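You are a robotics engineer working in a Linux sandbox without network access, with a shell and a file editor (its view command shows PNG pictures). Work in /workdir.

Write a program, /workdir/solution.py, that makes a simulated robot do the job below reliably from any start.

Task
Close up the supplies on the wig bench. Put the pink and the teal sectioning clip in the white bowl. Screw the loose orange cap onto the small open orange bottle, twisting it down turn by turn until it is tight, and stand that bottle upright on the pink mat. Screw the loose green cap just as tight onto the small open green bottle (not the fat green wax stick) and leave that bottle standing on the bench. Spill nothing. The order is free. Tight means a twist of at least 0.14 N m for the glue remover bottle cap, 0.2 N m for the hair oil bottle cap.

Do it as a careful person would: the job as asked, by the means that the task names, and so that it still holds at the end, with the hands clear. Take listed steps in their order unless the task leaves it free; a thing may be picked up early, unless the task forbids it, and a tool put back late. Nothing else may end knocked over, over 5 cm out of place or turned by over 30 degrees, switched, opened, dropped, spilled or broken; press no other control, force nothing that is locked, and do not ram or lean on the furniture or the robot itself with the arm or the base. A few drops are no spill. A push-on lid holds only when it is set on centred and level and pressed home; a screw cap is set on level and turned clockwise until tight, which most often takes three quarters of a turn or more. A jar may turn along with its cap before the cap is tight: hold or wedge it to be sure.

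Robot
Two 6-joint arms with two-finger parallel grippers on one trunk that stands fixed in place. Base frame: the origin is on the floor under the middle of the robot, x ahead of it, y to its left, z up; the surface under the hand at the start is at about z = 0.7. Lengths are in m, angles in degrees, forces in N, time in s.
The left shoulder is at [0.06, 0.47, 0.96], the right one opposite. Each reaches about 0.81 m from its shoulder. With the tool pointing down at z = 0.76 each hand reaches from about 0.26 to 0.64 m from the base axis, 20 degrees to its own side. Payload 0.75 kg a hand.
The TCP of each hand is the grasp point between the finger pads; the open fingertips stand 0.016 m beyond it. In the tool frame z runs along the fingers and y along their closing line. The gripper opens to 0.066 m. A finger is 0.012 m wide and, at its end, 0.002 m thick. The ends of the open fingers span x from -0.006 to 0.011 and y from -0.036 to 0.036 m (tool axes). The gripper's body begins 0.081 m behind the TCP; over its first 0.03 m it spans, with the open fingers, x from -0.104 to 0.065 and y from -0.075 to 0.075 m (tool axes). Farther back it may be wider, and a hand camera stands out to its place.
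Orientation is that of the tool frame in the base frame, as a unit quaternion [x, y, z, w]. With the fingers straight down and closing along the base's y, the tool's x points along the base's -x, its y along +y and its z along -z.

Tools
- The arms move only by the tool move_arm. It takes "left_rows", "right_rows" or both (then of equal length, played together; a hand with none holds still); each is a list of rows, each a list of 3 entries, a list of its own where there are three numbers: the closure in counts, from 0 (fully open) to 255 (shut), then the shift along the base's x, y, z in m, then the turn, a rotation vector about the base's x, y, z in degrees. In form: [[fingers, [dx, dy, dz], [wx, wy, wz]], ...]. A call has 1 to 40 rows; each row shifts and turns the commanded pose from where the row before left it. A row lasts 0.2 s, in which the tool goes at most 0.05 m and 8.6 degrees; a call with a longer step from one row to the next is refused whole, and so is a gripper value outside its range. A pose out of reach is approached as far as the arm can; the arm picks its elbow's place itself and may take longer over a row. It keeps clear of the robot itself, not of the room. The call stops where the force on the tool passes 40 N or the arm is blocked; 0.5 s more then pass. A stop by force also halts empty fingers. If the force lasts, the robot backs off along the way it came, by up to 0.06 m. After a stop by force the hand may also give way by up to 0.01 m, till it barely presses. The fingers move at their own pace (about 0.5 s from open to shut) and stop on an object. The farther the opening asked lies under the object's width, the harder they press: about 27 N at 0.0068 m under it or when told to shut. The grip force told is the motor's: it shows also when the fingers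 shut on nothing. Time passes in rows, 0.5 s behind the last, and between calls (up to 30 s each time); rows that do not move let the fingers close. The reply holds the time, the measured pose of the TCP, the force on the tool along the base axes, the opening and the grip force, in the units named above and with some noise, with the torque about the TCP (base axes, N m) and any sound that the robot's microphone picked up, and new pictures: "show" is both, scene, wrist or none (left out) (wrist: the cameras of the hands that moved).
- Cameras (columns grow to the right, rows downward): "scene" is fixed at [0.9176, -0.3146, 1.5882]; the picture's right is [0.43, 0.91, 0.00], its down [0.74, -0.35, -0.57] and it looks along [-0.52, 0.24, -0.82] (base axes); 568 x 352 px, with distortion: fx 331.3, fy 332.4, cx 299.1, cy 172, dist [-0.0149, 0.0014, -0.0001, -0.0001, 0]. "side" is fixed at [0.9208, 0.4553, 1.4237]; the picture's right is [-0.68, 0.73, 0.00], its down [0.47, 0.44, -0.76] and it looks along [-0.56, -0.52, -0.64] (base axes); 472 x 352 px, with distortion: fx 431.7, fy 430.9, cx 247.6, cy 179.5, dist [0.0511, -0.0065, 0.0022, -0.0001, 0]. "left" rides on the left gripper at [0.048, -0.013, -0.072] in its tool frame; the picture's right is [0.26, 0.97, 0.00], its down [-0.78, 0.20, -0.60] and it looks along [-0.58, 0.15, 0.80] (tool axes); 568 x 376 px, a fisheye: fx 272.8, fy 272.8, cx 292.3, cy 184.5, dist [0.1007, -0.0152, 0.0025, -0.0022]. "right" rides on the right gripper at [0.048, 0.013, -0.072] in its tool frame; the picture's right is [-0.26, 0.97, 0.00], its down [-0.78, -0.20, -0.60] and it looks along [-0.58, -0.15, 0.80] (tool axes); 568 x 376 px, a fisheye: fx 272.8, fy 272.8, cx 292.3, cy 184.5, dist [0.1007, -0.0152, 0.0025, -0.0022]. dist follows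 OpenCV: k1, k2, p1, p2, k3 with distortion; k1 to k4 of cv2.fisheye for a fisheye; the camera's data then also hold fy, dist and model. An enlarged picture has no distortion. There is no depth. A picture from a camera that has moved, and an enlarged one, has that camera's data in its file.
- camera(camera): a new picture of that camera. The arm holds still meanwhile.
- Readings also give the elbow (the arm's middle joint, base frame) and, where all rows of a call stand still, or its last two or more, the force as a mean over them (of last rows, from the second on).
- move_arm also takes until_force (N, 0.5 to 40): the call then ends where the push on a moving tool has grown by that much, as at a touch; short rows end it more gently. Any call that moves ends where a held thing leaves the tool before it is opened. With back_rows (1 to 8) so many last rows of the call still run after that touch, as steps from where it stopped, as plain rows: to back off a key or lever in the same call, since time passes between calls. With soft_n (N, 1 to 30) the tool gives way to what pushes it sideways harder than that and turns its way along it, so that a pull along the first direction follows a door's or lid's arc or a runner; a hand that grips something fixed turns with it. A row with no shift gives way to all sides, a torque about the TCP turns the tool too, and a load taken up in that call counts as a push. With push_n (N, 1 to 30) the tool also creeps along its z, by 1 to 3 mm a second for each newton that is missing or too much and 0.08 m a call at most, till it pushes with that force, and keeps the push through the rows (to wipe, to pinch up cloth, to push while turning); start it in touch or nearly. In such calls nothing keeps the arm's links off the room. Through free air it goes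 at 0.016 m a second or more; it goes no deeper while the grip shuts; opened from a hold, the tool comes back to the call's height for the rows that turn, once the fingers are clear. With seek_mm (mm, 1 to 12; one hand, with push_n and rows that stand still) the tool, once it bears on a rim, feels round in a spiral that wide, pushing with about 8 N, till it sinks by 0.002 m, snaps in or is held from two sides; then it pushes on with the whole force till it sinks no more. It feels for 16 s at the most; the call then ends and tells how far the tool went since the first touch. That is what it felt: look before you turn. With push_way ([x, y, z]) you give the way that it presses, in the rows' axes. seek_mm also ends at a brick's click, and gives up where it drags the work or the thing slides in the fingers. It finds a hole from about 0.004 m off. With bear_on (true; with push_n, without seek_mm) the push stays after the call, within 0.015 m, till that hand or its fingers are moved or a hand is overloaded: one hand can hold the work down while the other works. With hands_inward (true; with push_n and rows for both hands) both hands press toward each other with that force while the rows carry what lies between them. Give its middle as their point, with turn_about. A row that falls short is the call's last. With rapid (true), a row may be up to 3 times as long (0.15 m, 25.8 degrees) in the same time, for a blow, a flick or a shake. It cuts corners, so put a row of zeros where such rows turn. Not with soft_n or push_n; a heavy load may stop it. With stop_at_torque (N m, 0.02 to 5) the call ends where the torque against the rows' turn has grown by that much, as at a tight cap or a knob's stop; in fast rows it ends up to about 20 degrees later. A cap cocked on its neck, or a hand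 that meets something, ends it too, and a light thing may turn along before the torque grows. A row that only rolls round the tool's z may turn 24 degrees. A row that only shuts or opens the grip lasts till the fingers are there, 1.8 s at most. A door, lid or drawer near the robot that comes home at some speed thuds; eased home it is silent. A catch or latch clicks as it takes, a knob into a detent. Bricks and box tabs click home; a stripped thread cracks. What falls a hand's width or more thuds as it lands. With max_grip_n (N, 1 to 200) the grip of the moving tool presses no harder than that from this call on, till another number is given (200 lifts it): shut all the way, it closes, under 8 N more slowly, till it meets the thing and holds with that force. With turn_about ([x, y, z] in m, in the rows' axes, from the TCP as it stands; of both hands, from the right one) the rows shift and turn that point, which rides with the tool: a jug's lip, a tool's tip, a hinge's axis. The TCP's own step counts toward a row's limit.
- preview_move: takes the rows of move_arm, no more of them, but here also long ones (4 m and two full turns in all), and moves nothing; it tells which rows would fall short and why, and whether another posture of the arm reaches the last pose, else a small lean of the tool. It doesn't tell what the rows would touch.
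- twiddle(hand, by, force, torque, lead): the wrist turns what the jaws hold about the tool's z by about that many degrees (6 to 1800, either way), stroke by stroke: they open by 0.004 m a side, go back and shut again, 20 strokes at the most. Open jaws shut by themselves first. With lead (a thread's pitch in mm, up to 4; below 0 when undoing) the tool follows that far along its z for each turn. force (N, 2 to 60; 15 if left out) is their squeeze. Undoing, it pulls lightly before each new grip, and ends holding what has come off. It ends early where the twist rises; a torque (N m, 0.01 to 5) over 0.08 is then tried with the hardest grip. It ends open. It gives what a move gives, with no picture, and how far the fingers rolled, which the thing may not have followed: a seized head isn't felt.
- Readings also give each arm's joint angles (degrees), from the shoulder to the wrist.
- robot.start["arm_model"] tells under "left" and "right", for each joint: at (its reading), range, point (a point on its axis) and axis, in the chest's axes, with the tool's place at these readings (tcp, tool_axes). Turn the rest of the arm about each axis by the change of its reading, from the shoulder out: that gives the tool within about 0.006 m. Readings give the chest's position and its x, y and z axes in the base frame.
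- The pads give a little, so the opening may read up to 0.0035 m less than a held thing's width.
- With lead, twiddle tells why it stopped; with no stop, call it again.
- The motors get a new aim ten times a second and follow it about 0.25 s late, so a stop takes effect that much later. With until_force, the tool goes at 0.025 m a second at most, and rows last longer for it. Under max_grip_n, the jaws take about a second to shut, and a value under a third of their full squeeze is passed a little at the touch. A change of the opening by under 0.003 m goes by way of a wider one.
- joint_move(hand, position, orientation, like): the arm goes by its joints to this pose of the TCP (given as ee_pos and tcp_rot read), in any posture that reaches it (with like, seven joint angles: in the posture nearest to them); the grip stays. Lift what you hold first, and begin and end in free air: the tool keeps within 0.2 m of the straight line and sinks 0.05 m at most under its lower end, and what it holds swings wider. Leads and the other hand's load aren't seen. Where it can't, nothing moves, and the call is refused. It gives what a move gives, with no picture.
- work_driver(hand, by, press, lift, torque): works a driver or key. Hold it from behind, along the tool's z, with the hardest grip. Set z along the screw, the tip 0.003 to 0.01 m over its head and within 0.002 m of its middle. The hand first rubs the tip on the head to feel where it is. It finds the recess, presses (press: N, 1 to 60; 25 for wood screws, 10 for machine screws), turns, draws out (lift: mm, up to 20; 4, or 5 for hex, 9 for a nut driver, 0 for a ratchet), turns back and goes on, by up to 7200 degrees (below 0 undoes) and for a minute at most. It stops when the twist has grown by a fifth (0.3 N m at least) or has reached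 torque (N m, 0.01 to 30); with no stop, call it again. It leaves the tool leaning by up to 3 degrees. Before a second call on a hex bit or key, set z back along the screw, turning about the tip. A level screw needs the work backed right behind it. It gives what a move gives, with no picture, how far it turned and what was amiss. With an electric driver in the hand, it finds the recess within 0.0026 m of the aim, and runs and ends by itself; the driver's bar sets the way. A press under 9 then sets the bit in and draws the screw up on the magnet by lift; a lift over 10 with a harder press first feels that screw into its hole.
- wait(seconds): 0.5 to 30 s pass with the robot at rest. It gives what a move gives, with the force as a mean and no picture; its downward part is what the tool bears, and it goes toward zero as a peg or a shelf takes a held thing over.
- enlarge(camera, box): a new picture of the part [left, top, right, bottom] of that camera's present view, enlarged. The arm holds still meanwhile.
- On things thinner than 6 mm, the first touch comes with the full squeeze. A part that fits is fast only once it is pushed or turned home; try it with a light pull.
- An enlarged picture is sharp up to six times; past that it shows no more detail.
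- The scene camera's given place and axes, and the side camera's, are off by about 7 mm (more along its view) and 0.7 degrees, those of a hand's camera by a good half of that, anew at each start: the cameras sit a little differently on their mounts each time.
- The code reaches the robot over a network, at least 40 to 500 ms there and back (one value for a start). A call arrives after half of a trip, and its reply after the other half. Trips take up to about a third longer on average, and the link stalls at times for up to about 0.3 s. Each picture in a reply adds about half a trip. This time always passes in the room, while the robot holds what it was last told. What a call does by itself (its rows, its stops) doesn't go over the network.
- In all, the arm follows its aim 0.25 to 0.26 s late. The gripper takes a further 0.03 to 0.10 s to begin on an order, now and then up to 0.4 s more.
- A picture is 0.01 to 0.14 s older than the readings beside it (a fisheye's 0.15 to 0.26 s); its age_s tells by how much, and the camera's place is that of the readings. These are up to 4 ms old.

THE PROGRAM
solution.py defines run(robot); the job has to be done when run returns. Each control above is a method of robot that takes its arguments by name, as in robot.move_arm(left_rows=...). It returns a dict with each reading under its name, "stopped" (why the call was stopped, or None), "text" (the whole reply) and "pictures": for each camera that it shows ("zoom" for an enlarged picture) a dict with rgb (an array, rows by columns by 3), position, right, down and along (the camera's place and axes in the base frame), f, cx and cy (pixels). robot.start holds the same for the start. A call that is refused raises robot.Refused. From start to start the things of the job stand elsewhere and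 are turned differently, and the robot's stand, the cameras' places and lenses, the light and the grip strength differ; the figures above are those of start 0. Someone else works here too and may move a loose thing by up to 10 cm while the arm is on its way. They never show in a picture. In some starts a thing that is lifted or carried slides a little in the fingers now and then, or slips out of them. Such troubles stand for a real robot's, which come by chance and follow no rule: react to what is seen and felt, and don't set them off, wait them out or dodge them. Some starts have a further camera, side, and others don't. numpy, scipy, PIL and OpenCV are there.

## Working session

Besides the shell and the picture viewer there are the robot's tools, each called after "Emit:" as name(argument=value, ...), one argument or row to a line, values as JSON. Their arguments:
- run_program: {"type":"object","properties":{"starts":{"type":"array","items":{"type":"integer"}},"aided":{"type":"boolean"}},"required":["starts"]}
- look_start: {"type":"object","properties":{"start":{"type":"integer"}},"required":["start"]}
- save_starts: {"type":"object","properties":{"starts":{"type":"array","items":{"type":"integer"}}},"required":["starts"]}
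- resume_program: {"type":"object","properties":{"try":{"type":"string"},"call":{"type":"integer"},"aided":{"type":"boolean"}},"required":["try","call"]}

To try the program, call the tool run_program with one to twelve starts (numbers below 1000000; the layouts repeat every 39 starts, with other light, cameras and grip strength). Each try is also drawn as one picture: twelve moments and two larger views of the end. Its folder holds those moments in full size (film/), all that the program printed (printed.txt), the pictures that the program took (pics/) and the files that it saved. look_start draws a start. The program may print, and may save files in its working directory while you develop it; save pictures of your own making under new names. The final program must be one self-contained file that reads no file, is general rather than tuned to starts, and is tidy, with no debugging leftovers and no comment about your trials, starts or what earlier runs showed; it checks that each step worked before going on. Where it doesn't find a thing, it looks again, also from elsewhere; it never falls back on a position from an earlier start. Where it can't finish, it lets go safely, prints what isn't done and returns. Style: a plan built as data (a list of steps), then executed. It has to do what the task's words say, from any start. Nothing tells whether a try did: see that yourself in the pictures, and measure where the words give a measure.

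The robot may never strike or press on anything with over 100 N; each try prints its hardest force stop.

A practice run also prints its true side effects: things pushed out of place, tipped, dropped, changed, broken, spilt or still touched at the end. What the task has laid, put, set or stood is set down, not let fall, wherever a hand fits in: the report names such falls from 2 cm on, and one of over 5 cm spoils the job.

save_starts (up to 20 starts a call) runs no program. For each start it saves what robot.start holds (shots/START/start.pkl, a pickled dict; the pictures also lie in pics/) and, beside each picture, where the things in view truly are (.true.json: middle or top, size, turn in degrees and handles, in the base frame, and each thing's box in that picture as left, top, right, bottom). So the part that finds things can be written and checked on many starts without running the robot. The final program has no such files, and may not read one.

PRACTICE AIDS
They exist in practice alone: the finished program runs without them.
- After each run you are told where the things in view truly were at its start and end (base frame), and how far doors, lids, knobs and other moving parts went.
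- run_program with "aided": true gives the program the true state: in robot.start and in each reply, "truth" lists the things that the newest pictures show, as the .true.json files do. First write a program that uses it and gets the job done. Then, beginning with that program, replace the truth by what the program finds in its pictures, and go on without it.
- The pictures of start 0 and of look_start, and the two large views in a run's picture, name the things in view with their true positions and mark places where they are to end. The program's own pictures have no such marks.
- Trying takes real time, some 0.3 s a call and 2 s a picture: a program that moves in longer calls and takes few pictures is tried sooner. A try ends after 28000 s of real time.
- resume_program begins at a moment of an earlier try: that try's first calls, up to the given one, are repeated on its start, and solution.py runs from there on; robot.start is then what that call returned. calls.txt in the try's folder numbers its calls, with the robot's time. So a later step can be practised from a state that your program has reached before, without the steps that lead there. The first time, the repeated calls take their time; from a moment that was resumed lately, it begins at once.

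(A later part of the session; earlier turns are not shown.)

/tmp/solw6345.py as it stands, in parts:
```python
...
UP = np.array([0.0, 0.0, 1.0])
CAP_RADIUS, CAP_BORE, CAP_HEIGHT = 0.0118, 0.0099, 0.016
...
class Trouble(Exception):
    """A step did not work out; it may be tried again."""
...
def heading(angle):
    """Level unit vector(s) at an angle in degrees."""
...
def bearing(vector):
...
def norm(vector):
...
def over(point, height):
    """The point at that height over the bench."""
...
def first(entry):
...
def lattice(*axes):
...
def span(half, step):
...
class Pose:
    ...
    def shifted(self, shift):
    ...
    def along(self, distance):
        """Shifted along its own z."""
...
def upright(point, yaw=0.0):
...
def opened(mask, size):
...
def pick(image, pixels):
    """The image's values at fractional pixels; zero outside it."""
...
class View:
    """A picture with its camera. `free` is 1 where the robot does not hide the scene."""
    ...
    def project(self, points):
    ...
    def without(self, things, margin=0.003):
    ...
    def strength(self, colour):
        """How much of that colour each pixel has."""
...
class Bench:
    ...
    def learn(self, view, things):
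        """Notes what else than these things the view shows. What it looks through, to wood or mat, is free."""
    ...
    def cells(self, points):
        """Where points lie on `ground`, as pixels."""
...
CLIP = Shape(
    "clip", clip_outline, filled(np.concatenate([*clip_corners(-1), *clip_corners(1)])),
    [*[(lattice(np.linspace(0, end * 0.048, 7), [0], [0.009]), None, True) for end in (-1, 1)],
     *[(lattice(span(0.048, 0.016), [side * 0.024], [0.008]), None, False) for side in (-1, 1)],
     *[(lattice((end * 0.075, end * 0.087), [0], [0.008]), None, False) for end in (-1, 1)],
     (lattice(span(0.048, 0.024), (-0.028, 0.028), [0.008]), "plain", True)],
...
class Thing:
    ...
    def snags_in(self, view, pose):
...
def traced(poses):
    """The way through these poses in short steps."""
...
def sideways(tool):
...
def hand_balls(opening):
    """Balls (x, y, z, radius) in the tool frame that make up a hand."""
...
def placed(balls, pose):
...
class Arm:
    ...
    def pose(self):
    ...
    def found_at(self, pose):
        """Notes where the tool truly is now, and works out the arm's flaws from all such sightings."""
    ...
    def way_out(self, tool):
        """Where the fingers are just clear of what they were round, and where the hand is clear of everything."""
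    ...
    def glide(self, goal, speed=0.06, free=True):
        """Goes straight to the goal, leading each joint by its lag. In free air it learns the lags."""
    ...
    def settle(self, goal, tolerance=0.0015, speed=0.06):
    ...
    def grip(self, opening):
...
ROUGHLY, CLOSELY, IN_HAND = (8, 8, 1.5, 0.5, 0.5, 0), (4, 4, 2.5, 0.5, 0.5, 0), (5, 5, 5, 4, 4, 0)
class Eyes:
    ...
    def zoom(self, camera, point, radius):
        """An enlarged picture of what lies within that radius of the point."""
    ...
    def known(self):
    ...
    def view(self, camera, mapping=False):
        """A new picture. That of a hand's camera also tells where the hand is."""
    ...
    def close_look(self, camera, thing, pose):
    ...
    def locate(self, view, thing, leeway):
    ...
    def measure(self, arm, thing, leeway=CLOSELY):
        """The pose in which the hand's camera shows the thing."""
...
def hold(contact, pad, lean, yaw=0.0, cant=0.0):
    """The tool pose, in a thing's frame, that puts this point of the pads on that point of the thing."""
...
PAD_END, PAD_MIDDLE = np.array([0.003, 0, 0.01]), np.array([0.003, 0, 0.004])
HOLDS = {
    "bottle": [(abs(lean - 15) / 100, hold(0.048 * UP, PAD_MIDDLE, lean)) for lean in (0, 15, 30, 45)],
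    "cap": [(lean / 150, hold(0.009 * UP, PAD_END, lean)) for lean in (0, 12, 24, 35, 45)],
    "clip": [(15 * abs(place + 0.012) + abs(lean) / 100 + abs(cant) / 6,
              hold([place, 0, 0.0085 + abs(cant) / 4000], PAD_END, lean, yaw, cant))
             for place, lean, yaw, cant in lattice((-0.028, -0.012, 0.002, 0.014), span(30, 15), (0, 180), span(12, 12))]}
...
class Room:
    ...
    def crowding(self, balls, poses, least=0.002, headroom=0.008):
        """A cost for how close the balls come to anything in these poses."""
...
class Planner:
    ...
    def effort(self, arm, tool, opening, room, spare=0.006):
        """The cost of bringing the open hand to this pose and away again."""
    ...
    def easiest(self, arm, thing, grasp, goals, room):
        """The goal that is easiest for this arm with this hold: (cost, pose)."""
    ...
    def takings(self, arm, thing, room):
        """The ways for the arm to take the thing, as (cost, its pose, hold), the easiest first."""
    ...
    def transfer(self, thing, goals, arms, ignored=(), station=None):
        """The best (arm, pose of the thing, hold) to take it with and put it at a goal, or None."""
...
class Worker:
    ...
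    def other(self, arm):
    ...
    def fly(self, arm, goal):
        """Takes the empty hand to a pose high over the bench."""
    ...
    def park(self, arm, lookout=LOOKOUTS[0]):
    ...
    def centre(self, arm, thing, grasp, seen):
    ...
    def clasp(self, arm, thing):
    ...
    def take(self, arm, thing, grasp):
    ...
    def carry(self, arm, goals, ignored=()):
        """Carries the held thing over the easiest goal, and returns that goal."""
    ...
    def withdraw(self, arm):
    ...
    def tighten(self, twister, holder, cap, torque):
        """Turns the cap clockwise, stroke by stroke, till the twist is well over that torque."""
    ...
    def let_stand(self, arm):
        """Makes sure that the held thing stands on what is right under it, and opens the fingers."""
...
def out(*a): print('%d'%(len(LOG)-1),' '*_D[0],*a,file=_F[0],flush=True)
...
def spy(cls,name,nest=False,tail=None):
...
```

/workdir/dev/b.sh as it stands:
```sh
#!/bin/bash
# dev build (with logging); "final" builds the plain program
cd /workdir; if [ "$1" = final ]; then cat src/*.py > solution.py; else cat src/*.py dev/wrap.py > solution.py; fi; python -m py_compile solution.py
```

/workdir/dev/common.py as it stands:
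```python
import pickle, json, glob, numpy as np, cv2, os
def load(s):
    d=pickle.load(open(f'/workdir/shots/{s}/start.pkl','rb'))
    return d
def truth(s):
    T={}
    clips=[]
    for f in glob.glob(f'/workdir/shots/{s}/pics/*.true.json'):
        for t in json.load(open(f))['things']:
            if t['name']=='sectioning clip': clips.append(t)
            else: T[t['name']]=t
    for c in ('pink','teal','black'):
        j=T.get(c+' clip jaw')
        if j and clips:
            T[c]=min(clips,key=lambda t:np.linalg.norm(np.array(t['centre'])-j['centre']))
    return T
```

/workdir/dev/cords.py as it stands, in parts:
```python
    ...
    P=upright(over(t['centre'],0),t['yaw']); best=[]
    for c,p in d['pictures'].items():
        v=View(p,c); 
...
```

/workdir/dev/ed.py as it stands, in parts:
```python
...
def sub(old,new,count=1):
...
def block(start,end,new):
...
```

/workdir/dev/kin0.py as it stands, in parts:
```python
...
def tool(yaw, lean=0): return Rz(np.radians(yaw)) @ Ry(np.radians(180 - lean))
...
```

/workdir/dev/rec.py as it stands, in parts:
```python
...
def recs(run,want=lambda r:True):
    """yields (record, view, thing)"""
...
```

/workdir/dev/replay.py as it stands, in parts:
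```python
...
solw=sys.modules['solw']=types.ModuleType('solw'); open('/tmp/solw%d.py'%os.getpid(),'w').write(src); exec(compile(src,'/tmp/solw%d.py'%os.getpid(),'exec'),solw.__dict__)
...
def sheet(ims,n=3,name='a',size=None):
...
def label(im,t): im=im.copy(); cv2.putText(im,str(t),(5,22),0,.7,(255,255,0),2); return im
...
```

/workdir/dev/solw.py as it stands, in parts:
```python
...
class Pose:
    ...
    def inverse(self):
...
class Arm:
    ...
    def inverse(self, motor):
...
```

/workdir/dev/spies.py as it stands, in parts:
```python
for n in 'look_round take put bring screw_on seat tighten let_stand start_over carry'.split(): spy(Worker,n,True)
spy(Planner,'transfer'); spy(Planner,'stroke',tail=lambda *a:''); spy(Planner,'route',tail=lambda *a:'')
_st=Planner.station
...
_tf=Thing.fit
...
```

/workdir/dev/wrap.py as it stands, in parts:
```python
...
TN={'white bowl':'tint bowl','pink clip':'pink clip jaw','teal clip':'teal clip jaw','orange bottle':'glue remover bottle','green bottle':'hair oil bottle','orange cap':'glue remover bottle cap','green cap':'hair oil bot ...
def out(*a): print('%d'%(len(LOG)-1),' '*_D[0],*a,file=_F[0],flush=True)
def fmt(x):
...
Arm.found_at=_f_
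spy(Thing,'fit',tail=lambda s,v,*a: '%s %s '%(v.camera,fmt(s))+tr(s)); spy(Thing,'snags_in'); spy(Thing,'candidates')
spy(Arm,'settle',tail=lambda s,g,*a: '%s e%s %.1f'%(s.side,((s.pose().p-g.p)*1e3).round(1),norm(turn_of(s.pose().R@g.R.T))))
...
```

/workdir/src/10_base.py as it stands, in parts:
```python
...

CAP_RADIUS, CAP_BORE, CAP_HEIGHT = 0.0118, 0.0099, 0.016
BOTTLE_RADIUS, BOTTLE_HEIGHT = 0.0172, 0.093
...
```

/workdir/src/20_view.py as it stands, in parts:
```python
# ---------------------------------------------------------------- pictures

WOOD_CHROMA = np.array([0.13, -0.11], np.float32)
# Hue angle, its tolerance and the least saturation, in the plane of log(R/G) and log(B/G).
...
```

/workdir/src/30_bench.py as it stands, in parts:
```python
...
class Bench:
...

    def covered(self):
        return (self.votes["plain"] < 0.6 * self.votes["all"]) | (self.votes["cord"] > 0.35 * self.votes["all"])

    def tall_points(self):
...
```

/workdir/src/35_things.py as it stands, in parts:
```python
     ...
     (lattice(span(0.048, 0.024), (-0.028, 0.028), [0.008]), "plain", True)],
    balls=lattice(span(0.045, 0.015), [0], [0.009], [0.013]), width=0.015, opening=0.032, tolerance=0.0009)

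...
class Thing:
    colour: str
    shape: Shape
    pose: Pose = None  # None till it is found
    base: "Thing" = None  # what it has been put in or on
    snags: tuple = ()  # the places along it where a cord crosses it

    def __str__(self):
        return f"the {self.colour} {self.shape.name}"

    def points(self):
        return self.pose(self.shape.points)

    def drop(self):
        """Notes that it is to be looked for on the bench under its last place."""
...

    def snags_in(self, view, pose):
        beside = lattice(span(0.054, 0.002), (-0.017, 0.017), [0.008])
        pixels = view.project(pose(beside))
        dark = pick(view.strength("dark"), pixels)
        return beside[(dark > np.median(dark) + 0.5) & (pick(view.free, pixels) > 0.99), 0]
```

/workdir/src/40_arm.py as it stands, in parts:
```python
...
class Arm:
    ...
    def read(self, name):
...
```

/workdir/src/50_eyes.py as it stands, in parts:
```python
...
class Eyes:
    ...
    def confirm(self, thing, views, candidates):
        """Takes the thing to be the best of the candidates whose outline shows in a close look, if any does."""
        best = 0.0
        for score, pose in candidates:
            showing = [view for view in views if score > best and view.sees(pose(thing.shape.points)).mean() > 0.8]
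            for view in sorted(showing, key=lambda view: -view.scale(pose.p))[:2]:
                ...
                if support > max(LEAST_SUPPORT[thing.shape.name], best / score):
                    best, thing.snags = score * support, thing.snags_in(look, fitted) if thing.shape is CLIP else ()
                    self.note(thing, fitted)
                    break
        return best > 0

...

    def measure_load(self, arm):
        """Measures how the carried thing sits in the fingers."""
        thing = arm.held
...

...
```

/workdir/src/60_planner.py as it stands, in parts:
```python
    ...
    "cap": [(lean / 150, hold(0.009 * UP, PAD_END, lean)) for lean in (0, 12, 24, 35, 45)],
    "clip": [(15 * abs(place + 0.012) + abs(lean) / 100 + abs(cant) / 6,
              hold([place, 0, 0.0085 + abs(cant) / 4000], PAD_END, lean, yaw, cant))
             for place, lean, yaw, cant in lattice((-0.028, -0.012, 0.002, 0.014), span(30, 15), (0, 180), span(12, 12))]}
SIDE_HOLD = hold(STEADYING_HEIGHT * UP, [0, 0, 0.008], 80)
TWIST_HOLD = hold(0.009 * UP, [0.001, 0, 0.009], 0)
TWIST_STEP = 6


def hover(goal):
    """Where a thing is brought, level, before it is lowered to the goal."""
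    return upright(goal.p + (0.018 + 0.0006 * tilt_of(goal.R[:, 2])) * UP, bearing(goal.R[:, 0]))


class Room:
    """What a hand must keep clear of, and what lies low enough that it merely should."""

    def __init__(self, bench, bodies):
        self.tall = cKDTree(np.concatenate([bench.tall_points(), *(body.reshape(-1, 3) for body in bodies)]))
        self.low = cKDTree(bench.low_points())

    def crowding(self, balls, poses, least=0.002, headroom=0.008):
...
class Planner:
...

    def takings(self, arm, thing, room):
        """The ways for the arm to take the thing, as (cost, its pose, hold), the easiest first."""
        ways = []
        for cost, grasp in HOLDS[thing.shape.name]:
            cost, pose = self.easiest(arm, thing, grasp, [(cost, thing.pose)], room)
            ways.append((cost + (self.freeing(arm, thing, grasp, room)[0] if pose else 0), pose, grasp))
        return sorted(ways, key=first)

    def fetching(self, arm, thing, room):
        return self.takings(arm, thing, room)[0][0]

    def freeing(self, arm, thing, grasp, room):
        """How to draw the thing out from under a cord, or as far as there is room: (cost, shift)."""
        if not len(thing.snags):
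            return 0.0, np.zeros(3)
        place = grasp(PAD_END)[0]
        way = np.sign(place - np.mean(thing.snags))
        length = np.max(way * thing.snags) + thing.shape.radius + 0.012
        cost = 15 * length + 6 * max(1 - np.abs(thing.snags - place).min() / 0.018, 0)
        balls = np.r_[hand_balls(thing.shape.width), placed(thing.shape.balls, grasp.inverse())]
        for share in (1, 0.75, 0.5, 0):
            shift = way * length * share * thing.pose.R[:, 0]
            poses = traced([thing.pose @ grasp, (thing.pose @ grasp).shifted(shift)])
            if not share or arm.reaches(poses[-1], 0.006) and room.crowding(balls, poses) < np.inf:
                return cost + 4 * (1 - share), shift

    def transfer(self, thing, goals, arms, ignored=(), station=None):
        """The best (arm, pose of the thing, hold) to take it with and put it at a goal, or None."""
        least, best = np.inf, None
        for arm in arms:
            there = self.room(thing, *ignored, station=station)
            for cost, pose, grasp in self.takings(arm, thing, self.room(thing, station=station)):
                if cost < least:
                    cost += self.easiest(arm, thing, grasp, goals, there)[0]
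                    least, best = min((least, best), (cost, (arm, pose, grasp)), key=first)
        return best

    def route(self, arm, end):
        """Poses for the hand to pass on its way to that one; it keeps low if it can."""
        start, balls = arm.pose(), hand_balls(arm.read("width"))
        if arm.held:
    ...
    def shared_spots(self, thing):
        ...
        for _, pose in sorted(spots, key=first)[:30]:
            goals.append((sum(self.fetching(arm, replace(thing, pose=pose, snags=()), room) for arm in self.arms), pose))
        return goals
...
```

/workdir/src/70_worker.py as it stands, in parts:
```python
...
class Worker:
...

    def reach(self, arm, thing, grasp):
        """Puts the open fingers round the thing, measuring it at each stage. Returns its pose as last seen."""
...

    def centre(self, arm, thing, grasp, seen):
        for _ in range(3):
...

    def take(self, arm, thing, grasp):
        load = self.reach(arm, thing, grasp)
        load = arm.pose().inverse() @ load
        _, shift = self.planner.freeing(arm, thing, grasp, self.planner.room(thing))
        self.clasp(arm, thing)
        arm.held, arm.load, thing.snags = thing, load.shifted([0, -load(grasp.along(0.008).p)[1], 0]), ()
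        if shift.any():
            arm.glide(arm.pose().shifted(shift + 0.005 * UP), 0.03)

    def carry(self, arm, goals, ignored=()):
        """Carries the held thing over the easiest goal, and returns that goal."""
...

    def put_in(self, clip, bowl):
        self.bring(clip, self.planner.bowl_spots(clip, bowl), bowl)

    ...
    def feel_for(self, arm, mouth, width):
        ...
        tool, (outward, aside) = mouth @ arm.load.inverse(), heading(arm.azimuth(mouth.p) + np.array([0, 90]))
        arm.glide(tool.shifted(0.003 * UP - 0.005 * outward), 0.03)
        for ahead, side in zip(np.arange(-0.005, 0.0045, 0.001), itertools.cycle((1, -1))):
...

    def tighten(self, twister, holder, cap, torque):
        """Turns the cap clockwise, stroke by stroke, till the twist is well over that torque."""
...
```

```bash
cd /workdir && cat > /tmp/t1.py <<'E'
import sys; sys.path.insert(0,'/workdir/dev')
from rec import *
import solw
runs='026_start1 026_start12 027_start43 027_start46 027_start49 027_start64'.split()
D=[]
for run in runs:
    prev=None
    for r,v,t in recs(run,lambda r:tuple(r['leeway']) in ((2,2,2,.7,.7,0),(4,4,3,2,2,0))):
        if r['shape']=='bottle': prev=r,v,t; continue
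        D.append((run,prev,(r,v,t)))
print(D[0][2][0]['true'],D[0][1][0]['true'])
for cr,ch in ((.0118,.016),(.012,.016),(.012,.0164),(.0122,.0164)):
    solw.CAP_RADIUS=cr; solw.CAP_HEIGHT=ch; E=[]
    for run,(rb,vb,tb),(r,v,t) in D:
        B=Pose(*rb['r'][:2]); C,s=solw._tf(t,v,t.pose,r['leeway'])
        tr_=(np.array(r['true']['centre'])-rb['true']['centre']+[0,0,.0385])@B.R
        E.append([*((B.inverse()@C).p-tr_)*1e3,s])
    E=np.array(E); print(cr,ch,E.mean(0),E.std(0),len(E))
E
python /tmp/t1.py
```

```text
{'name': 'glue remover bottle cap', 'centre': [0.443, 0.083, 0.82], 'size': [0.024, 0.024, 0.016], 'yaw': -122.0, 'tilt': 0, 'foot_top_z': [0.812, 0.829]} {'name': 'glue remover bottle', 'centre': [0.444, 0.083, 0.747], 'size': [0.034, 0.034, 0.093], 'yaw': -73.0, 'tilt': 1, 'foot_top_z': [0.701, 0.794]}
-1  fit (0.4530 0.0957 0.8141 y-44 t1) [6] -> [(0.4524 0.0944 0.8176 y-44 t1) 0.864] right orange cap  
-1  fit (0.4617 0.0591 0.8128 y-46 t0) [6] -> [(0.4584 0.0583 0.8157 y-46 t1) 0.852] right green cap  
-1  fit (0.4628 0.0576 0.8150 y-46 t0) [6] -> [(0.4638 0.0576 0.8159 y-46 t1) 0.825] right green cap  
-1  fit (0.4551 0.0256 0.8105 y-49 t0) [6] -> [(0.4571 0.0283 0.8105 y-49 t1) 0.823] right orange cap  
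-1  fit (0.4656 0.0397 0.8115 y-47 t1) [6] -> [(0.4657 0.0438 0.8130 y-47 t1) 0.852] right green cap  
-1  fit (0.4340 -0.0534 0.8162 y63 t0) [6] -> [(0.4364 -0.0522 0.8205 y63 t3) 0.868] left green cap  
-1  fit (0.4222 -0.0075 0.8086 y-98 t0) [6] -> [(0.4268 -0.0064 0.8092 y-98 t3) 0.801] right orange cap  
-1  fit (0.4229 -0.0074 0.8092 y-98 t1) [6] -> [(0.4218 -0.0088 0.8082 y-98 t3) 0.753] right orange cap  
-1  fit (0.4245 -0.0071 0.8094 y-98 t0) [6] -> [(0.4243 -0.0077 0.8085 y-98 t3) 0.779] right orange cap  
-1  fit (0.4227 -0.0094 0.8078 y-98 t1) [6] -> [(0.4217 -0.0111 0.8060 y-97 t3) 0.784] right orange cap  
-1  fit (0.4213 -0.0060 0.8080 y-98 t0) [6] -> [(0.4207 -0.0071 0.8073 y-98 t2) 0.801] right orange cap  
-1  fit (0.4245 -0.0040 0.8095 y-82 t0) [6] -> [(0.4287 -0.0026 0.8087 y-82 t2) 0.815] right orange cap  
-1  fit (0.4243 -0.0055 0.8103 y-82 t0) [6] -> [(0.4236 -0.0069 0.8096 y-82 t2) 0.831] right orange cap  
-1  fit (0.4235 -0.0071 0.8058 y-83 t0) [6] -> [(0.4221 -0.0085 0.8050 y-83 t2) 0.838] right orange cap  
-1  fit (0.3570 -0.0431 0.8033 y-75 t0) [6] -> [(0.3709 -0.0474 0.8063 y-75 t2) 0.82] right green cap  
-1  fit (0.3587 -0.0400 0.8039 y-75 t1) [6] -> [(0.3599 -0.0400 0.8061 y-75 t2) 0.81] right green cap  
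-1  fit (0.2759 -0.0705 0.8092 y-69 t0) [6] -> [(0.2792 -0.0729 0.8086 y-69 t2) 0.962] right orange cap  
-1  fit (0.2750 -0.0719 0.8122 y-69 t0) [6] -> [(0.2752 -0.0715 0.8123 y-69 t1) 0.977] right orange cap  
-1  fit (0.2856 -0.0648 0.8077 y-67 t0) [6] -> [(0.2867 -0.0645 0.8086 y-67 t2) 0.851] right green cap  
-1  fit (0.2678 -0.0708 0.8103 y-69 t1) [6] -> [(0.2683 -0.0697 0.8145 y-69 t2) 0.93] right orange cap  
-1  fit (0.2691 -0.0724 0.8143 y-69 t0) [6] -> [(0.2687 -0.0709 0.8154 y-69 t2) 0.933] right orange cap  
-1  fit (0.2724 -0.0649 0.8118 y-68 t0) [6] -> [(0.2728 -0.0615 0.8158 y-68 t2) 0.896] right green cap  
0.0118 0.016 [-0.955 -0.157 -0.107  0.848] [0.964 0.468 0.704 0.058] 22
-1  fit (0.4530 0.0957 0.8141 y-44 t1) [6] -> [(0.4528 0.0950 0.8183 y-44 t1) 0.831] right orange cap  
-1  fit (0.4617 0.0591 0.8128 y-46 t0) [6] -> [(0.4589 0.0589 0.8165 y-46 t1) 0.852] right green cap  
-1  fit (0.4628 0.0576 0.8150 y-46 t0) [6] -> [(0.4643 0.0582 0.8168 y-46 t1) 0.825] right green cap  
-1  fit (0.4551 0.0256 0.8105 y-49 t0) [6] -> [(0.4574 0.0289 0.8111 y-49 t0) 0.828] right orange cap  
-1  fit (0.4656 0.0397 0.8115 y-47 t1) [6] -> [(0.4660 0.0444 0.8137 y-47 t1) 0.854] right green cap  
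-1  fit (0.4340 -0.0534 0.8162 y63 t0) [6] -> [(0.4370 -0.0526 0.8213 y63 t3) 0.868] left green cap  
-1  fit (0.4222 -0.0075 0.8086 y-98 t0) [6] -> [(0.4273 -0.0058 0.8099 y-98 t2) 0.785] right orange cap  
-1  fit (0.4229 -0.0074 0.8092 y-98 t1) [6] -> [(0.4222 -0.0082 0.8088 y-98 t2) 0.749] right orange cap  
-1  fit (0.4245 -0.0071 0.8094 y-98 t0) [6] -> [(0.4247 -0.0069 0.8082 y-98 t2) 0.852] right orange cap  
-1  fit (0.4227 -0.0094 0.8078 y-98 t1) [6] -> [(0.4222 -0.0106 0.8067 y-97 t3) 0.77] right orange cap  
-1  fit (0.4213 -0.0060 0.8080 y-98 t0) [6] -> [(0.4213 -0.0065 0.8080 y-98 t2) 0.816] right orange cap  
-1  fit (0.4245 -0.0040 0.8095 y-82 t0) [6] -> [(0.4293 -0.0022 0.8094 y-82 t2) 0.815] right orange cap  
-1  fit (0.4243 -0.0055 0.8103 y-82 t0) [6] -> [(0.4241 -0.0065 0.8103 y-82 t2) 0.832] right orange cap  
-1  fit (0.4235 -0.0071 0.8058 y-83 t0) [6] -> [(0.4227 -0.0081 0.8057 y-83 t1) 0.842] right orange cap  
-1  fit (0.3570 -0.0431 0.8033 y-75 t0) [6] -> [(0.3712 -0.0469 0.8069 y-75 t2) 0.826] right green cap  
-1  fit (0.3587 -0.0400 0.8039 y-75 t1) [6] -> [(0.3601 -0.0394 0.8068 y-75 t2) 0.823] right green cap  
-1  fit (0.2759 -0.0705 0.8092 y-69 t0) [6] -> [(0.2792 -0.0722 0.8093 y-69 t1) 0.963] right orange cap  
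-1  fit (0.2750 -0.0719 0.8122 y-69 t0) [6] -> [(0.2751 -0.0707 0.8130 y-69 t1) 0.977] right orange cap  
-1  fit (0.2856 -0.0648 0.8077 y-67 t0) [6] -> [(0.2867 -0.0640 0.8091 y-67 t1) 0.865] right green cap  
-1  fit (0.2678 -0.0708 0.8103 y-69 t1) [6] -> [(0.2683 -0.0690 0.8152 y-69 t2) 0.915] right orange cap  
-1  fit (0.2691 -0.0724 0.8143 y-69 t0) [6] -> [(0.2688 -0.0703 0.8160 y-69 t2) 0.92] right orange cap  
-1  fit (0.2724 -0.0649 0.8118 y-68 t0) [6] -> [(0.2728 -0.0609 0.8165 y-68 t2) 0.895] right green cap  
0.012 0.016 [-0.256 -0.238  0.539  0.85 ] [0.944 0.459 0.618 0.055] 22
-1  fit (0.4530 0.0957 0.8141 y-44 t1) [6] -> [(0.4529 0.0952 0.8185 y-44 t1) 0.86] right orange cap  
-1  fit (0.4617 0.0591 0.8128 y-46 t0) [6] -> [(0.4590 0.0591 0.8167 y-46 t1) 0.852] right green cap  
-1  fit (0.4628 0.0576 0.8150 y-46 t0) [6] -> [(0.4644 0.0583 0.8168 y-46 t1) 0.825] right green cap  
-1  fit (0.4551 0.0256 0.8105 y-49 t0) [6] -> [(0.4575 0.0292 0.8114 y-49 t0) 0.819] right orange cap  
-1  fit (0.4656 0.0397 0.8115 y-47 t1) [6] -> [(0.4661 0.0446 0.8139 y-47 t1) 0.848] right green cap  
-1  fit (0.4340 -0.0534 0.8162 y63 t0) [6] -> [(0.4371 -0.0527 0.8215 y63 t3) 0.864] left green cap  
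-1  fit (0.4222 -0.0075 0.8086 y-98 t0) [6] -> [(0.4275 -0.0055 0.8100 y-98 t2) 0.75] right orange cap  
-1  fit (0.4229 -0.0074 0.8092 y-98 t1) [6] -> [(0.4229 -0.0075 0.8091 y-98 t0) 0.811] right orange cap  
-1  fit (0.4245 -0.0071 0.8094 y-98 t0) [6] -> [(0.4249 -0.0067 0.8083 y-98 t1) 0.851] right orange cap  
-1  fit (0.4227 -0.0094 0.8078 y-98 t1) [6] -> [(0.4224 -0.0103 0.8069 y-97 t3) 0.743] right orange cap  
-1  fit (0.4213 -0.0060 0.8080 y-98 t0) [6] -> [(0.4215 -0.0062 0.8082 y-98 t2) 0.844] right orange cap  
-1  fit (0.4245 -0.0040 0.8095 y-82 t0) [6] -> [(0.4295 -0.0020 0.8095 y-82 t1) 0.813] right orange cap  
-1  fit (0.4243 -0.0055 0.8103 y-82 t0) [6] -> [(0.4243 -0.0064 0.8105 y-82 t2) 0.831] right orange cap  
-1  fit (0.4235 -0.0071 0.8058 y-83 t0) [6] -> [(0.4229 -0.0080 0.8059 y-83 t1) 0.839] right orange cap  
-1  fit (0.3570 -0.0431 0.8033 y-75 t0) [6] -> [(0.3714 -0.0465 0.8074 y-75 t2) 0.809] right green cap  
-1  fit (0.3587 -0.0400 0.8039 y-75 t1) [6] -> [(0.3603 -0.0391 0.8070 y-75 t2) 0.824] right green cap  
-1  fit (0.2759 -0.0705 0.8092 y-69 t0) [6] -> [(0.2791 -0.0719 0.8096 y-69 t1) 0.962] right orange cap  
-1  fit (0.2750 -0.0719 0.8122 y-69 t0) [6] -> [(0.2751 -0.0701 0.8135 y-69 t1) 0.966] right orange cap  
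-1  fit (0.2856 -0.0648 0.8077 y-67 t0) [6] -> [(0.2868 -0.0636 0.8094 y-67 t1) 0.865] right green cap  
-1  fit (0.2678 -0.0708 0.8103 y-69 t1) [6] -> [(0.2683 -0.0686 0.8154 y-69 t2) 0.93] right orange cap  
-1  fit (0.2691 -0.0724 0.8143 y-69 t0) [6] -> [(0.2688 -0.0699 0.8164 y-69 t2) 0.933] right orange cap  
-1  fit (0.2724 -0.0649 0.8118 y-68 t0) [6] -> [(0.2728 -0.0605 0.8169 y-68 t1) 0.895] right green cap  
0.012 0.0164 [ 0.079 -0.27   0.78   0.851] [0.891 0.462 0.615 0.057] 22
-1  fit (0.4530 0.0957 0.8141 y-44 t1) [6] -> [(0.4533 0.0957 0.8192 y-44 t1) 0.84] right orange cap  
-1  fit (0.4617 0.0591 0.8128 y-46 t0) [6] -> [(0.4594 0.0597 0.8175 y-46 t1) 0.852] right green cap  
-1  fit (0.4628 0.0576 0.8150 y-46 t0) [6] -> [(0.4649 0.0589 0.8177 y-46 t1) 0.825] right green cap  
-1  fit (0.4551 0.0256 0.8105 y-49 t0) [6] -> [(0.4578 0.0297 0.8120 y-49 t0) 0.837] right orange cap  
-1  fit (0.4656 0.0397 0.8115 y-47 t1) [6] -> [(0.4664 0.0453 0.8145 y-47 t1) 0.852] right green cap  
-1  fit (0.4340 -0.0534 0.8162 y63 t0) [6] -> [(0.4377 -0.0531 0.8222 y63 t2) 0.867] left green cap  
-1  fit (0.4222 -0.0075 0.8086 y-98 t0) [6] -> [(0.4280 -0.0047 0.8101 y-98 t1) 0.827] right orange cap  
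-1  fit (0.4229 -0.0074 0.8092 y-98 t1) [6] -> [(0.4232 -0.0070 0.8097 y-98 t1) 0.856] right orange cap  
-1  fit (0.4245 -0.0071 0.8094 y-98 t0) [6] -> [(0.4252 -0.0064 0.8088 y-98 t2) 0.847] right orange cap  
-1  fit (0.4227 -0.0094 0.8078 y-98 t1) [6] -> [(0.4230 -0.0097 0.8076 y-98 t2) 0.78] right orange cap  
-1  fit (0.4213 -0.0060 0.8080 y-98 t0) [6] -> [(0.4220 -0.0058 0.8088 y-98 t2) 0.865] right orange cap  
-1  fit (0.4245 -0.0040 0.8095 y-82 t0) [6] -> [(0.4300 -0.0017 0.8102 y-82 t1) 0.814] right orange cap  
-1  fit (0.4243 -0.0055 0.8103 y-82 t0) [6] -> [(0.4249 -0.0061 0.8112 y-82 t1) 0.845] right orange cap  
-1  fit (0.4235 -0.0071 0.8058 y-83 t0) [6] -> [(0.4234 -0.0077 0.8065 y-83 t1) 0.841] right orange cap  
-1  fit (0.3570 -0.0431 0.8033 y-75 t0) [6] -> [(0.3717 -0.0460 0.8079 y-75 t2) 0.814] right green cap  
-1  fit (0.3587 -0.0400 0.8039 y-75 t1) [6] -> [(0.3605 -0.0386 0.8076 y-75 t2) 0.823] right green cap  
-1  fit (0.2759 -0.0705 0.8092 y-69 t0) [6] -> [(0.2791 -0.0711 0.8103 y-69 t1) 0.962] right orange cap  
-1  fit (0.2750 -0.0719 0.8122 y-69 t0) [6] -> [(0.2750 -0.0695 0.8141 y-69 t1) 0.966] right orange cap  
-1  fit (0.2856 -0.0648 0.8077 y-67 t0) [6] -> [(0.2868 -0.0629 0.8100 y-67 t1) 0.861] right green cap  
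-1  fit (0.2678 -0.0708 0.8103 y-69 t1) [6] -> [(0.2683 -0.0680 0.8161 y-69 t2) 0.915] right orange cap  
-1  fit (0.2691 -0.0724 0.8143 y-69 t0) [6] -> [(0.2688 -0.0692 0.8170 y-69 t2) 0.92] right orange cap  
-1  fit (0.2724 -0.0649 0.8118 y-68 t0) [6] -> [(0.2729 -0.0599 0.8175 y-68 t1) 0.879] right green cap  
0.0122 0.0164 [ 0.737 -0.357  1.413  0.859] [0.883 0.47  0.604 0.045] 22
```

```bash
cd /workdir && cat > /tmp/e1.py <<'E'
import sys; sys.path.insert(0,'/workdir/dev')
from ed import *
sub("def out(*a): print(","def out(*a): _F[0] and print(")
sub("CAP_RADIUS, CAP_BORE, CAP_HEIGHT = 0.0118,","CAP_RADIUS, CAP_BORE, CAP_HEIGHT = 0.012,")
sub("width=0.015, opening=0.032","width=0.015, opening=0.027")
# cord
sub("""    snags: tuple = ()  # the places along it where a cord crosses it
""","")
block("    def snags_in(self","\n\n# ------","""    def cord_in(self, view):
        \"\"\"The points round it, in its own frame, at which the view shows a dark cord.\"\"\"
        steps = span(0.09, 0.001)
        points = lattice(steps, steps, [0.004]).reshape(len(steps), -1, 3)
        pixels = view.project(self.pose(points))
        seen, dark = pick(view.without([self], 0.001).free, pixels) > 0.99, pick(view.strength("dark"), pixels)
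        cord = opened(seen & (dark > np.median(dark[seen]) + 0.55), 3) > 0
        return points[::3, ::3][cord[::3, ::3]]
""")
sub("""                    best, thing.snags = score * support, thing.snags_in(look, fitted) if thing.shape is CLIP else ()
""","""                    best = score * support
""")
sub(", snags=())",")")
sub("spy(Thing,'snags_in')","spy(Thing,'cord_in')")
block("    def takings(self","    def transfer(self",'''    def takings(self, arm, thing, room):
        """The ways for the arm to take the thing, as (cost, its pose, hold), the easiest first."""
        return sorted([(*self.easiest(arm, thing, grasp, [(cost, thing.pose)], room), grasp)
                       for cost, grasp in HOLDS[thing.shape.name]], key=first)

    def fetching(self, arm, thing, room):
        return self.takings(arm, thing, room)[0][0]

    def holds(self, thing):
        """The possible ways for either arm to take the thing, as (cost, arm, hold), the easiest first."""
        room = self.room(thing)
        ways = [(cost, arm, grasp) for arm in self.arms for cost, pose, grasp in self.takings(arm, thing, room) if pose]
        if not ways:
            raise Trouble(f"neither hand can take {thing}")
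        return sorted(ways, key=first)

    def drawing(self, clip, cord):
        """The best (arm, hold, shift) to draw the clip over the bench and clear of the cord with."""
        room, bare, draws = self.room(clip), self.bench.bare(), []
        for angle, length in lattice(range(0, 360, 15), np.arange(0.02, 0.13, 0.015)):
            shift = length * heading(angle)
            margin = pick(bare, self.bench.cells(clip.pose(CLIP.balls[:, :3] + shift))).min()
            gap = gaps(cord - shift, CLIP_FOOT).min(initial=1)
            draws.append((10 * length + swept(cord, CLIP_FOOT, shift)
                          + 400 * max(0.016 - gap, 0) + 100 * max(0.02 - margin, 0) + 600 * max(-margin, 0), shift))
        least, best = np.inf, None
        for holding, arm, grasp in self.holds(clip):
            near = cord - grasp(PAD_END)
            holding += 1200 * max(0.007 - gaps(near, FINGERS_FOOT).min(), 0)
            balls = np.r_[hand_balls(CLIP.opening), placed(CLIP.balls, grasp.inverse())]
            for cost, shift in sorted(draws, key=first):
                if holding + cost < least:
                    poses = traced([clip.pose @ grasp, clip.pose @ grasp.shifted(shift)])
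                    cost += holding + swept(near, FINGERS_FOOT, shift) + room.crowding(balls, poses) / 2
                    cost += self.effort(arm, poses[-1], CLIP.opening, room) / 2
                    least, best = min((least, best), (cost, (arm, grasp, clip.pose.R @ shift)), key=first)
        if not best:
            raise Trouble(f"there is no room to draw {clip} away from the cord")
        return best

''')
sub('''    "clip": [(15 * abs(place + 0.012) + abs(lean) / 100 + abs(cant) / 6,
              hold([place, 0, 0.0085 + abs(cant) / 4000], PAD_END, lean, yaw, cant))
             for place, lean, yaw, cant in lattice((-0.028, -0.012, 0.002, 0.014), span(30, 15), (0, 180), span(12, 12))]}
''','''    "clip": [(15 * abs(place + 0.012) + 800 * (place + 0.012) ** 2 + abs(lean) / 100 + abs(cant) / 6,
              hold([place, 0, 0.0085 - max(place, 0) / 30 + abs(cant) / 4000], PAD_END, lean, yaw, cant))
             for place, lean, yaw, cant in lattice(np.arange(-0.028, 0.04, 0.016), span(30, 15), (0, 180), span(12, 12))]}
''')
sub('''TWIST_STEP = 6

''','''TWIST_STEP = 6
# Half the length and half the width of what a clip, and the fingers round it, cover of the bench.
CLIP_FOOT, FINGERS_FOOT = (0.055, 0.0075), (0.007, 0.014)


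def gaps(points, foot):
    """How far the points lie outside a footprint round the origin."""
    return norm(np.maximum(np.abs(points[..., :2]) - foot, 0))


def swept(cord, foot, shift):
    """A cost for how much of the cord the footprint meets when it is shifted."""
    return 0.2 * np.sum(gaps(cord[:, None] - np.linspace(0, shift, 12), foot).min(1) == 0)

''')
# worker
block("    def reach(self","    def centre(self",'''    def approach(self, arm, thing, grasp):
        """Brings the hand to where its camera has a clear look at the thing."""
        self.park(self.other(arm))
        self.fly(arm, arm.way_out(thing.pose @ grasp)[1])
        if sideways(grasp):
            arm.settle(arm.way_out(thing.pose @ grasp)[0].shifted(0.035 * UP), 0.004)
            self.eyes.take_height(arm, thing)
        else:
            self.eyes.bench.learn(self.eyes.view(arm.side), self.eyes.known())
        self.eyes.measure(arm, thing, ROUGHLY)

    def reach(self, arm, thing, grasp):
        """Puts the open fingers round the thing, measuring it at each stage. Returns its pose as last seen."""
        self.approach(arm, thing, grasp)
        arm.grip(thing.shape.opening)
        arm.settle(arm.way_out(thing.pose @ grasp)[0], 0.003)
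        return self.centre(arm, thing, grasp, self.eyes.measure(arm, thing))

''')
block("    def take(self","    def carry(self",'''    def take(self, arm, thing, grasp):
        seen = self.reach(arm, thing, grasp)
        load = arm.pose().inverse() @ seen
        self.clasp(arm, thing)
        arm.held, arm.load = thing, load.shifted([0, -load(grasp.along(0.008).p)[1], 0])

''')
sub('''    def put_in(self, clip, bowl):
''','''    def untangle(self, clip):
        """Draws the clip over the bench till no cord touches it."""
        for _ in range(3):
            _, arm, grasp = self.planner.holds(clip)[0]
            self.approach(arm, clip, grasp)
            cord = clip.cord_in(self.eyes.zoom(arm.side, clip.pose.p, 0.1))
            if gaps(cord, CLIP_FOOT).min(initial=1) > 0.005 and gaps(cord, (0.035, 0.02)).min(initial=1) > 0:
                return
            arm, grasp, shift = self.planner.drawing(clip, cord)
            self.take(arm, clip, grasp)
            arm.glide(arm.pose().shifted(shift + 0.004 * UP), 0.03)
            self.let_stand(arm)
            self.withdraw(arm)

    def put_in(self, clip, bowl):
        self.untangle(clip)
''')
sub('''    def measure_load(self, arm):
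''','''    def take_height(self, arm, thing):
        """Works out how high the hand is from a thing on the bench, for a camera that sees little of the map."""
        seen = self.locate(self.close_look(arm.side, thing, thing.pose), thing, (8, 8, 6, 1.5, 1.5, 0))
        arm.found_at(upright(over(seen.p, 0), bearing(seen.R[:, 0])) @ seen.inverse() @ arm.pose())

    def measure_load(self, arm):
''')
block("        arm.glide(tool.shifted(0.003 * UP - 0.005 * outward)","    def tighten(self",'''        arm.glide(tool.shifted(0.003 * UP - 0.006 * outward), 0.03)
        push, lag, ahead = 0.006, 0.0, -0.006
        for side in (1, -1) * 9:
            swing = width + np.clip(lag, 0, 0.003)
            arm.glide(tool.shifted(ahead * outward + side * swing * aside - push * UP), 0.008, free=False)
            offset = arm.held.pose.p - mouth.p
            if offset[2] < -0.0045:
                return arm.glide(arm.pose().shifted((-0.015 - offset[2]) * UP), 0.015, free=False)
            lag = swing - side * offset @ aside
            if lag < 0.001 and push < 0.013:
                push += 0.002
            elif ahead < 0.0045:
                ahead += 0.001
            else:
                return

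''')
sub("spy(Planner,'transfer');","spy(Planner,'transfer'); spy(Planner,'drawing');")
sub("let_stand start_over","let_stand untangle start_over")
E
python /tmp/e1.py && dev/b.sh && grep -n "fly(" src/*.py
```

```text
Traceback (most recent call last):
  File "/tmp/e1.py", line 9, in <module>
    block("    def snags_in(self","\n\n# ------","""    def cord_in(self, view):
    ~~~~~^^^^^^^^^^^^^^^^^^^^^^^^^^^^^^^^^^^^^^^^^^^^^^^^^^^^^^^^^^^^^^^^^^^^^^^
  File "/workdir/dev/ed.py", line 11, in block
    a=s.index(start); b=s.index(end,a+1) if end else len(s)
                        ~~~~~~~^^^^^^^^^
ValueError: substring not found
```

```bash
cd /workdir && python - <<'E'
s=open('/tmp/e1.py').read()
a=s.index('sub("def out'); b=s.index('block("    def snags_in')
s=s[:a]+s[b:]
s=s.replace('"\\n\\n# ------"','None').replace("cord[::3, ::3]]\n","cord[::3, ::3]]\n\n\n")
open('/tmp/e1.py','w').write(s)
E
python /tmp/e1.py && dev/b.sh && tail -c 200 src/35_things.py | cat -A | tail -5; head -3 src/40_arm.py
```

```text
t([self], 0.001).free, pixels) > 0.99, pick(view.strength("dark"), pixels)$
        cord = opened(seen & (dark > np.median(dark[seen]) + 0.55), 3) > 0$
        return points[::3, ::3][cord[::3, ::3]]$
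$
$
# ---------------------------------------------------------------- the arms

UPPER_ARM, FOREARM, HAND, CRANK = 0.30585, 0.3, 0.19974, 11.227
```

```bash
cd /workdir && cat > /tmp/e2.py <<'E'
import sys; sys.path.insert(0,'/workdir/dev')
from ed import *
sub("push, lag, ahead = 0.006, 0.0, -0.006","push, lags, ahead = 0.006, [0.001, 0.001], -0.006")
sub("swing = width + np.clip(lag, 0, 0.003)","swing = width + np.clip(lags[-2], 0, 0.003)")
sub("""            lag = swing - side * offset @ aside
            if lag < 0.001 and push < 0.013:""","""            lags.append(swing - side * offset @ aside)
            if sum(lags[-2:]) < 0.002 and push < 0.013:""")
sub('''    def covered(self):
        return (self.votes["plain"] < 0.6 * self.votes["all"]) | (self.votes["cord"] > 0.35 * self.votes["all"])
''','''    def corded(self):
        return self.votes["cord"] > 0.35 * self.votes["all"]

    def covered(self):
        return (self.votes["plain"] < 0.6 * self.votes["all"]) | self.corded()
''')
E
python /tmp/e2.py; cat > /tmp/t2.py <<'E'
import sys; sys.path.insert(0,'/workdir/dev')
from replay import *
from common import *
print([ (k,v) for k,v in truth(10).items() if 'mat' in k])
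ims=[]
for s in range(39):
    d=load(s); T=truth(s); t=[v for k,v in T.items() if 'mat' in k][0]
    P=upright(over(t['centre'],0),t['yaw'])
    v=View(d['pictures']['scene'],'scene')
    g=lattice(span(.13,.0015),span(.16,.0015),[0])[:,[1,0,2]]
    ims.append(label(pick(v.rgb,v.project(P(g))).reshape(len(span(.13,.0015)),-1,3),s))
sheet(ims,7)
E
python /tmp/t2.py
```

```text
[('heat mat', {'name': 'heat mat', 'top': [0.63, -0.12, 0.703], 'size': [0.31, 0.116], 'yaw': 82.0})]Traceback (most recent call last):
  File "/tmp/t2.py", line 8, in <module>
    P=upright(over(t['centre'],0),t['yaw'])
                   ~^^^^^^^^^^
KeyError: 'centre'
```

View /workdir/view/a.png

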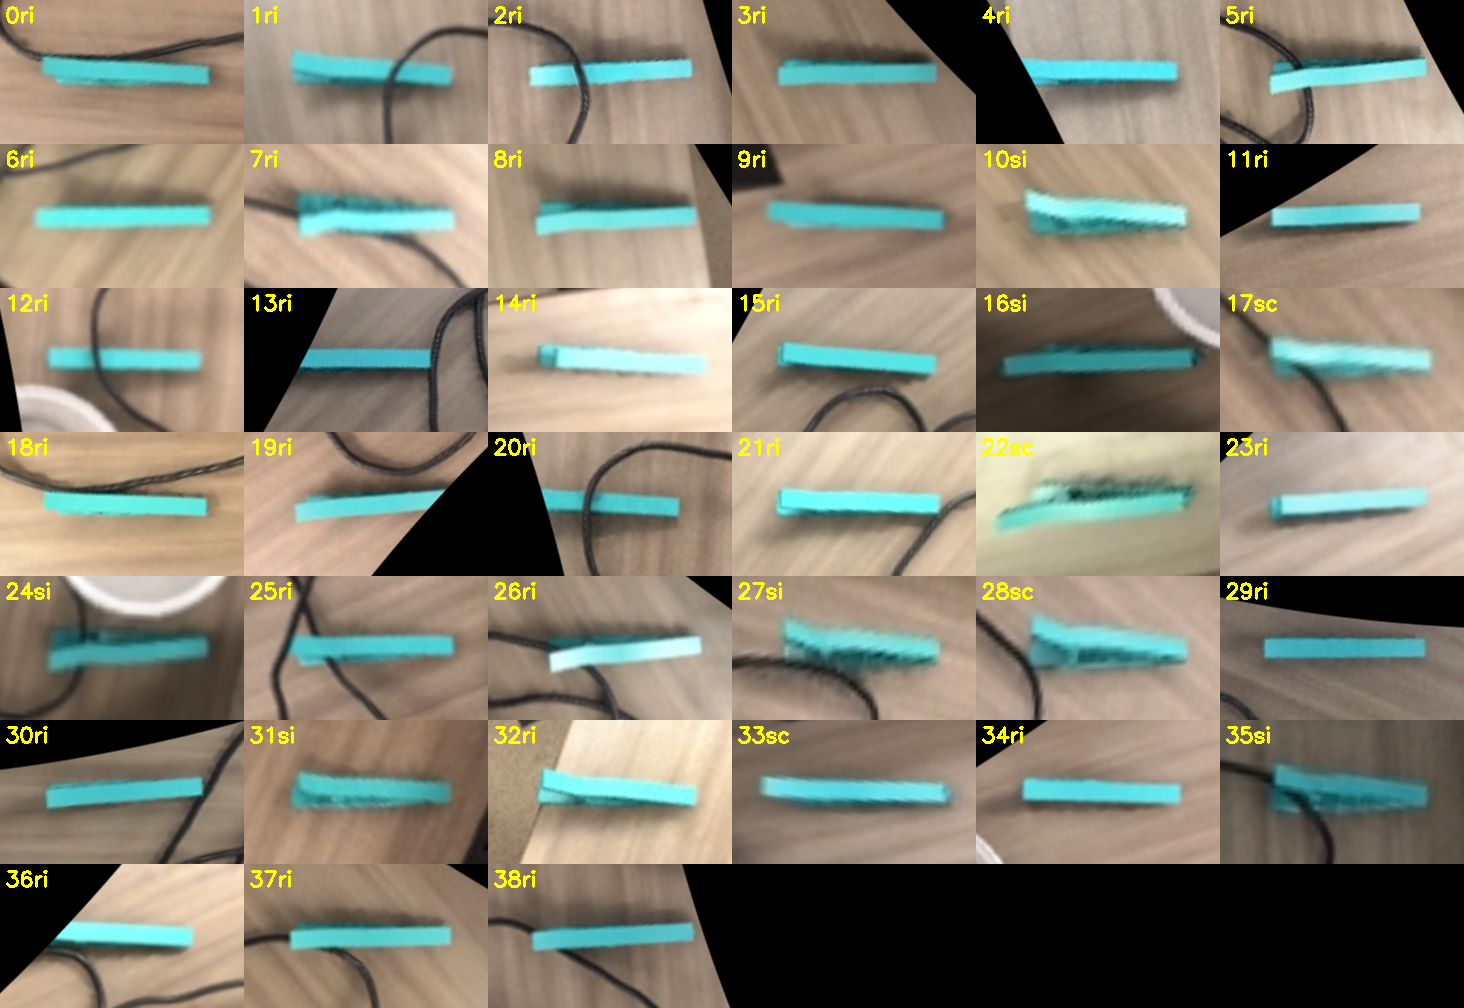

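```bash
cd /workdir && sed -i "s/t\['centre'\]/t['top']/; s/span(.13,.0015)/span(.09,.002)/g; s/span(.16,.0015)/span(.19,.002)/" /tmp/t2.py && python /tmp/t2.py && echo ok
```

```text
[('heat mat', {'name': 'heat mat', 'top': [0.63, -0.12, 0.703], 'size': [0.31, 0.116], 'yaw': 82.0})]
ok
```

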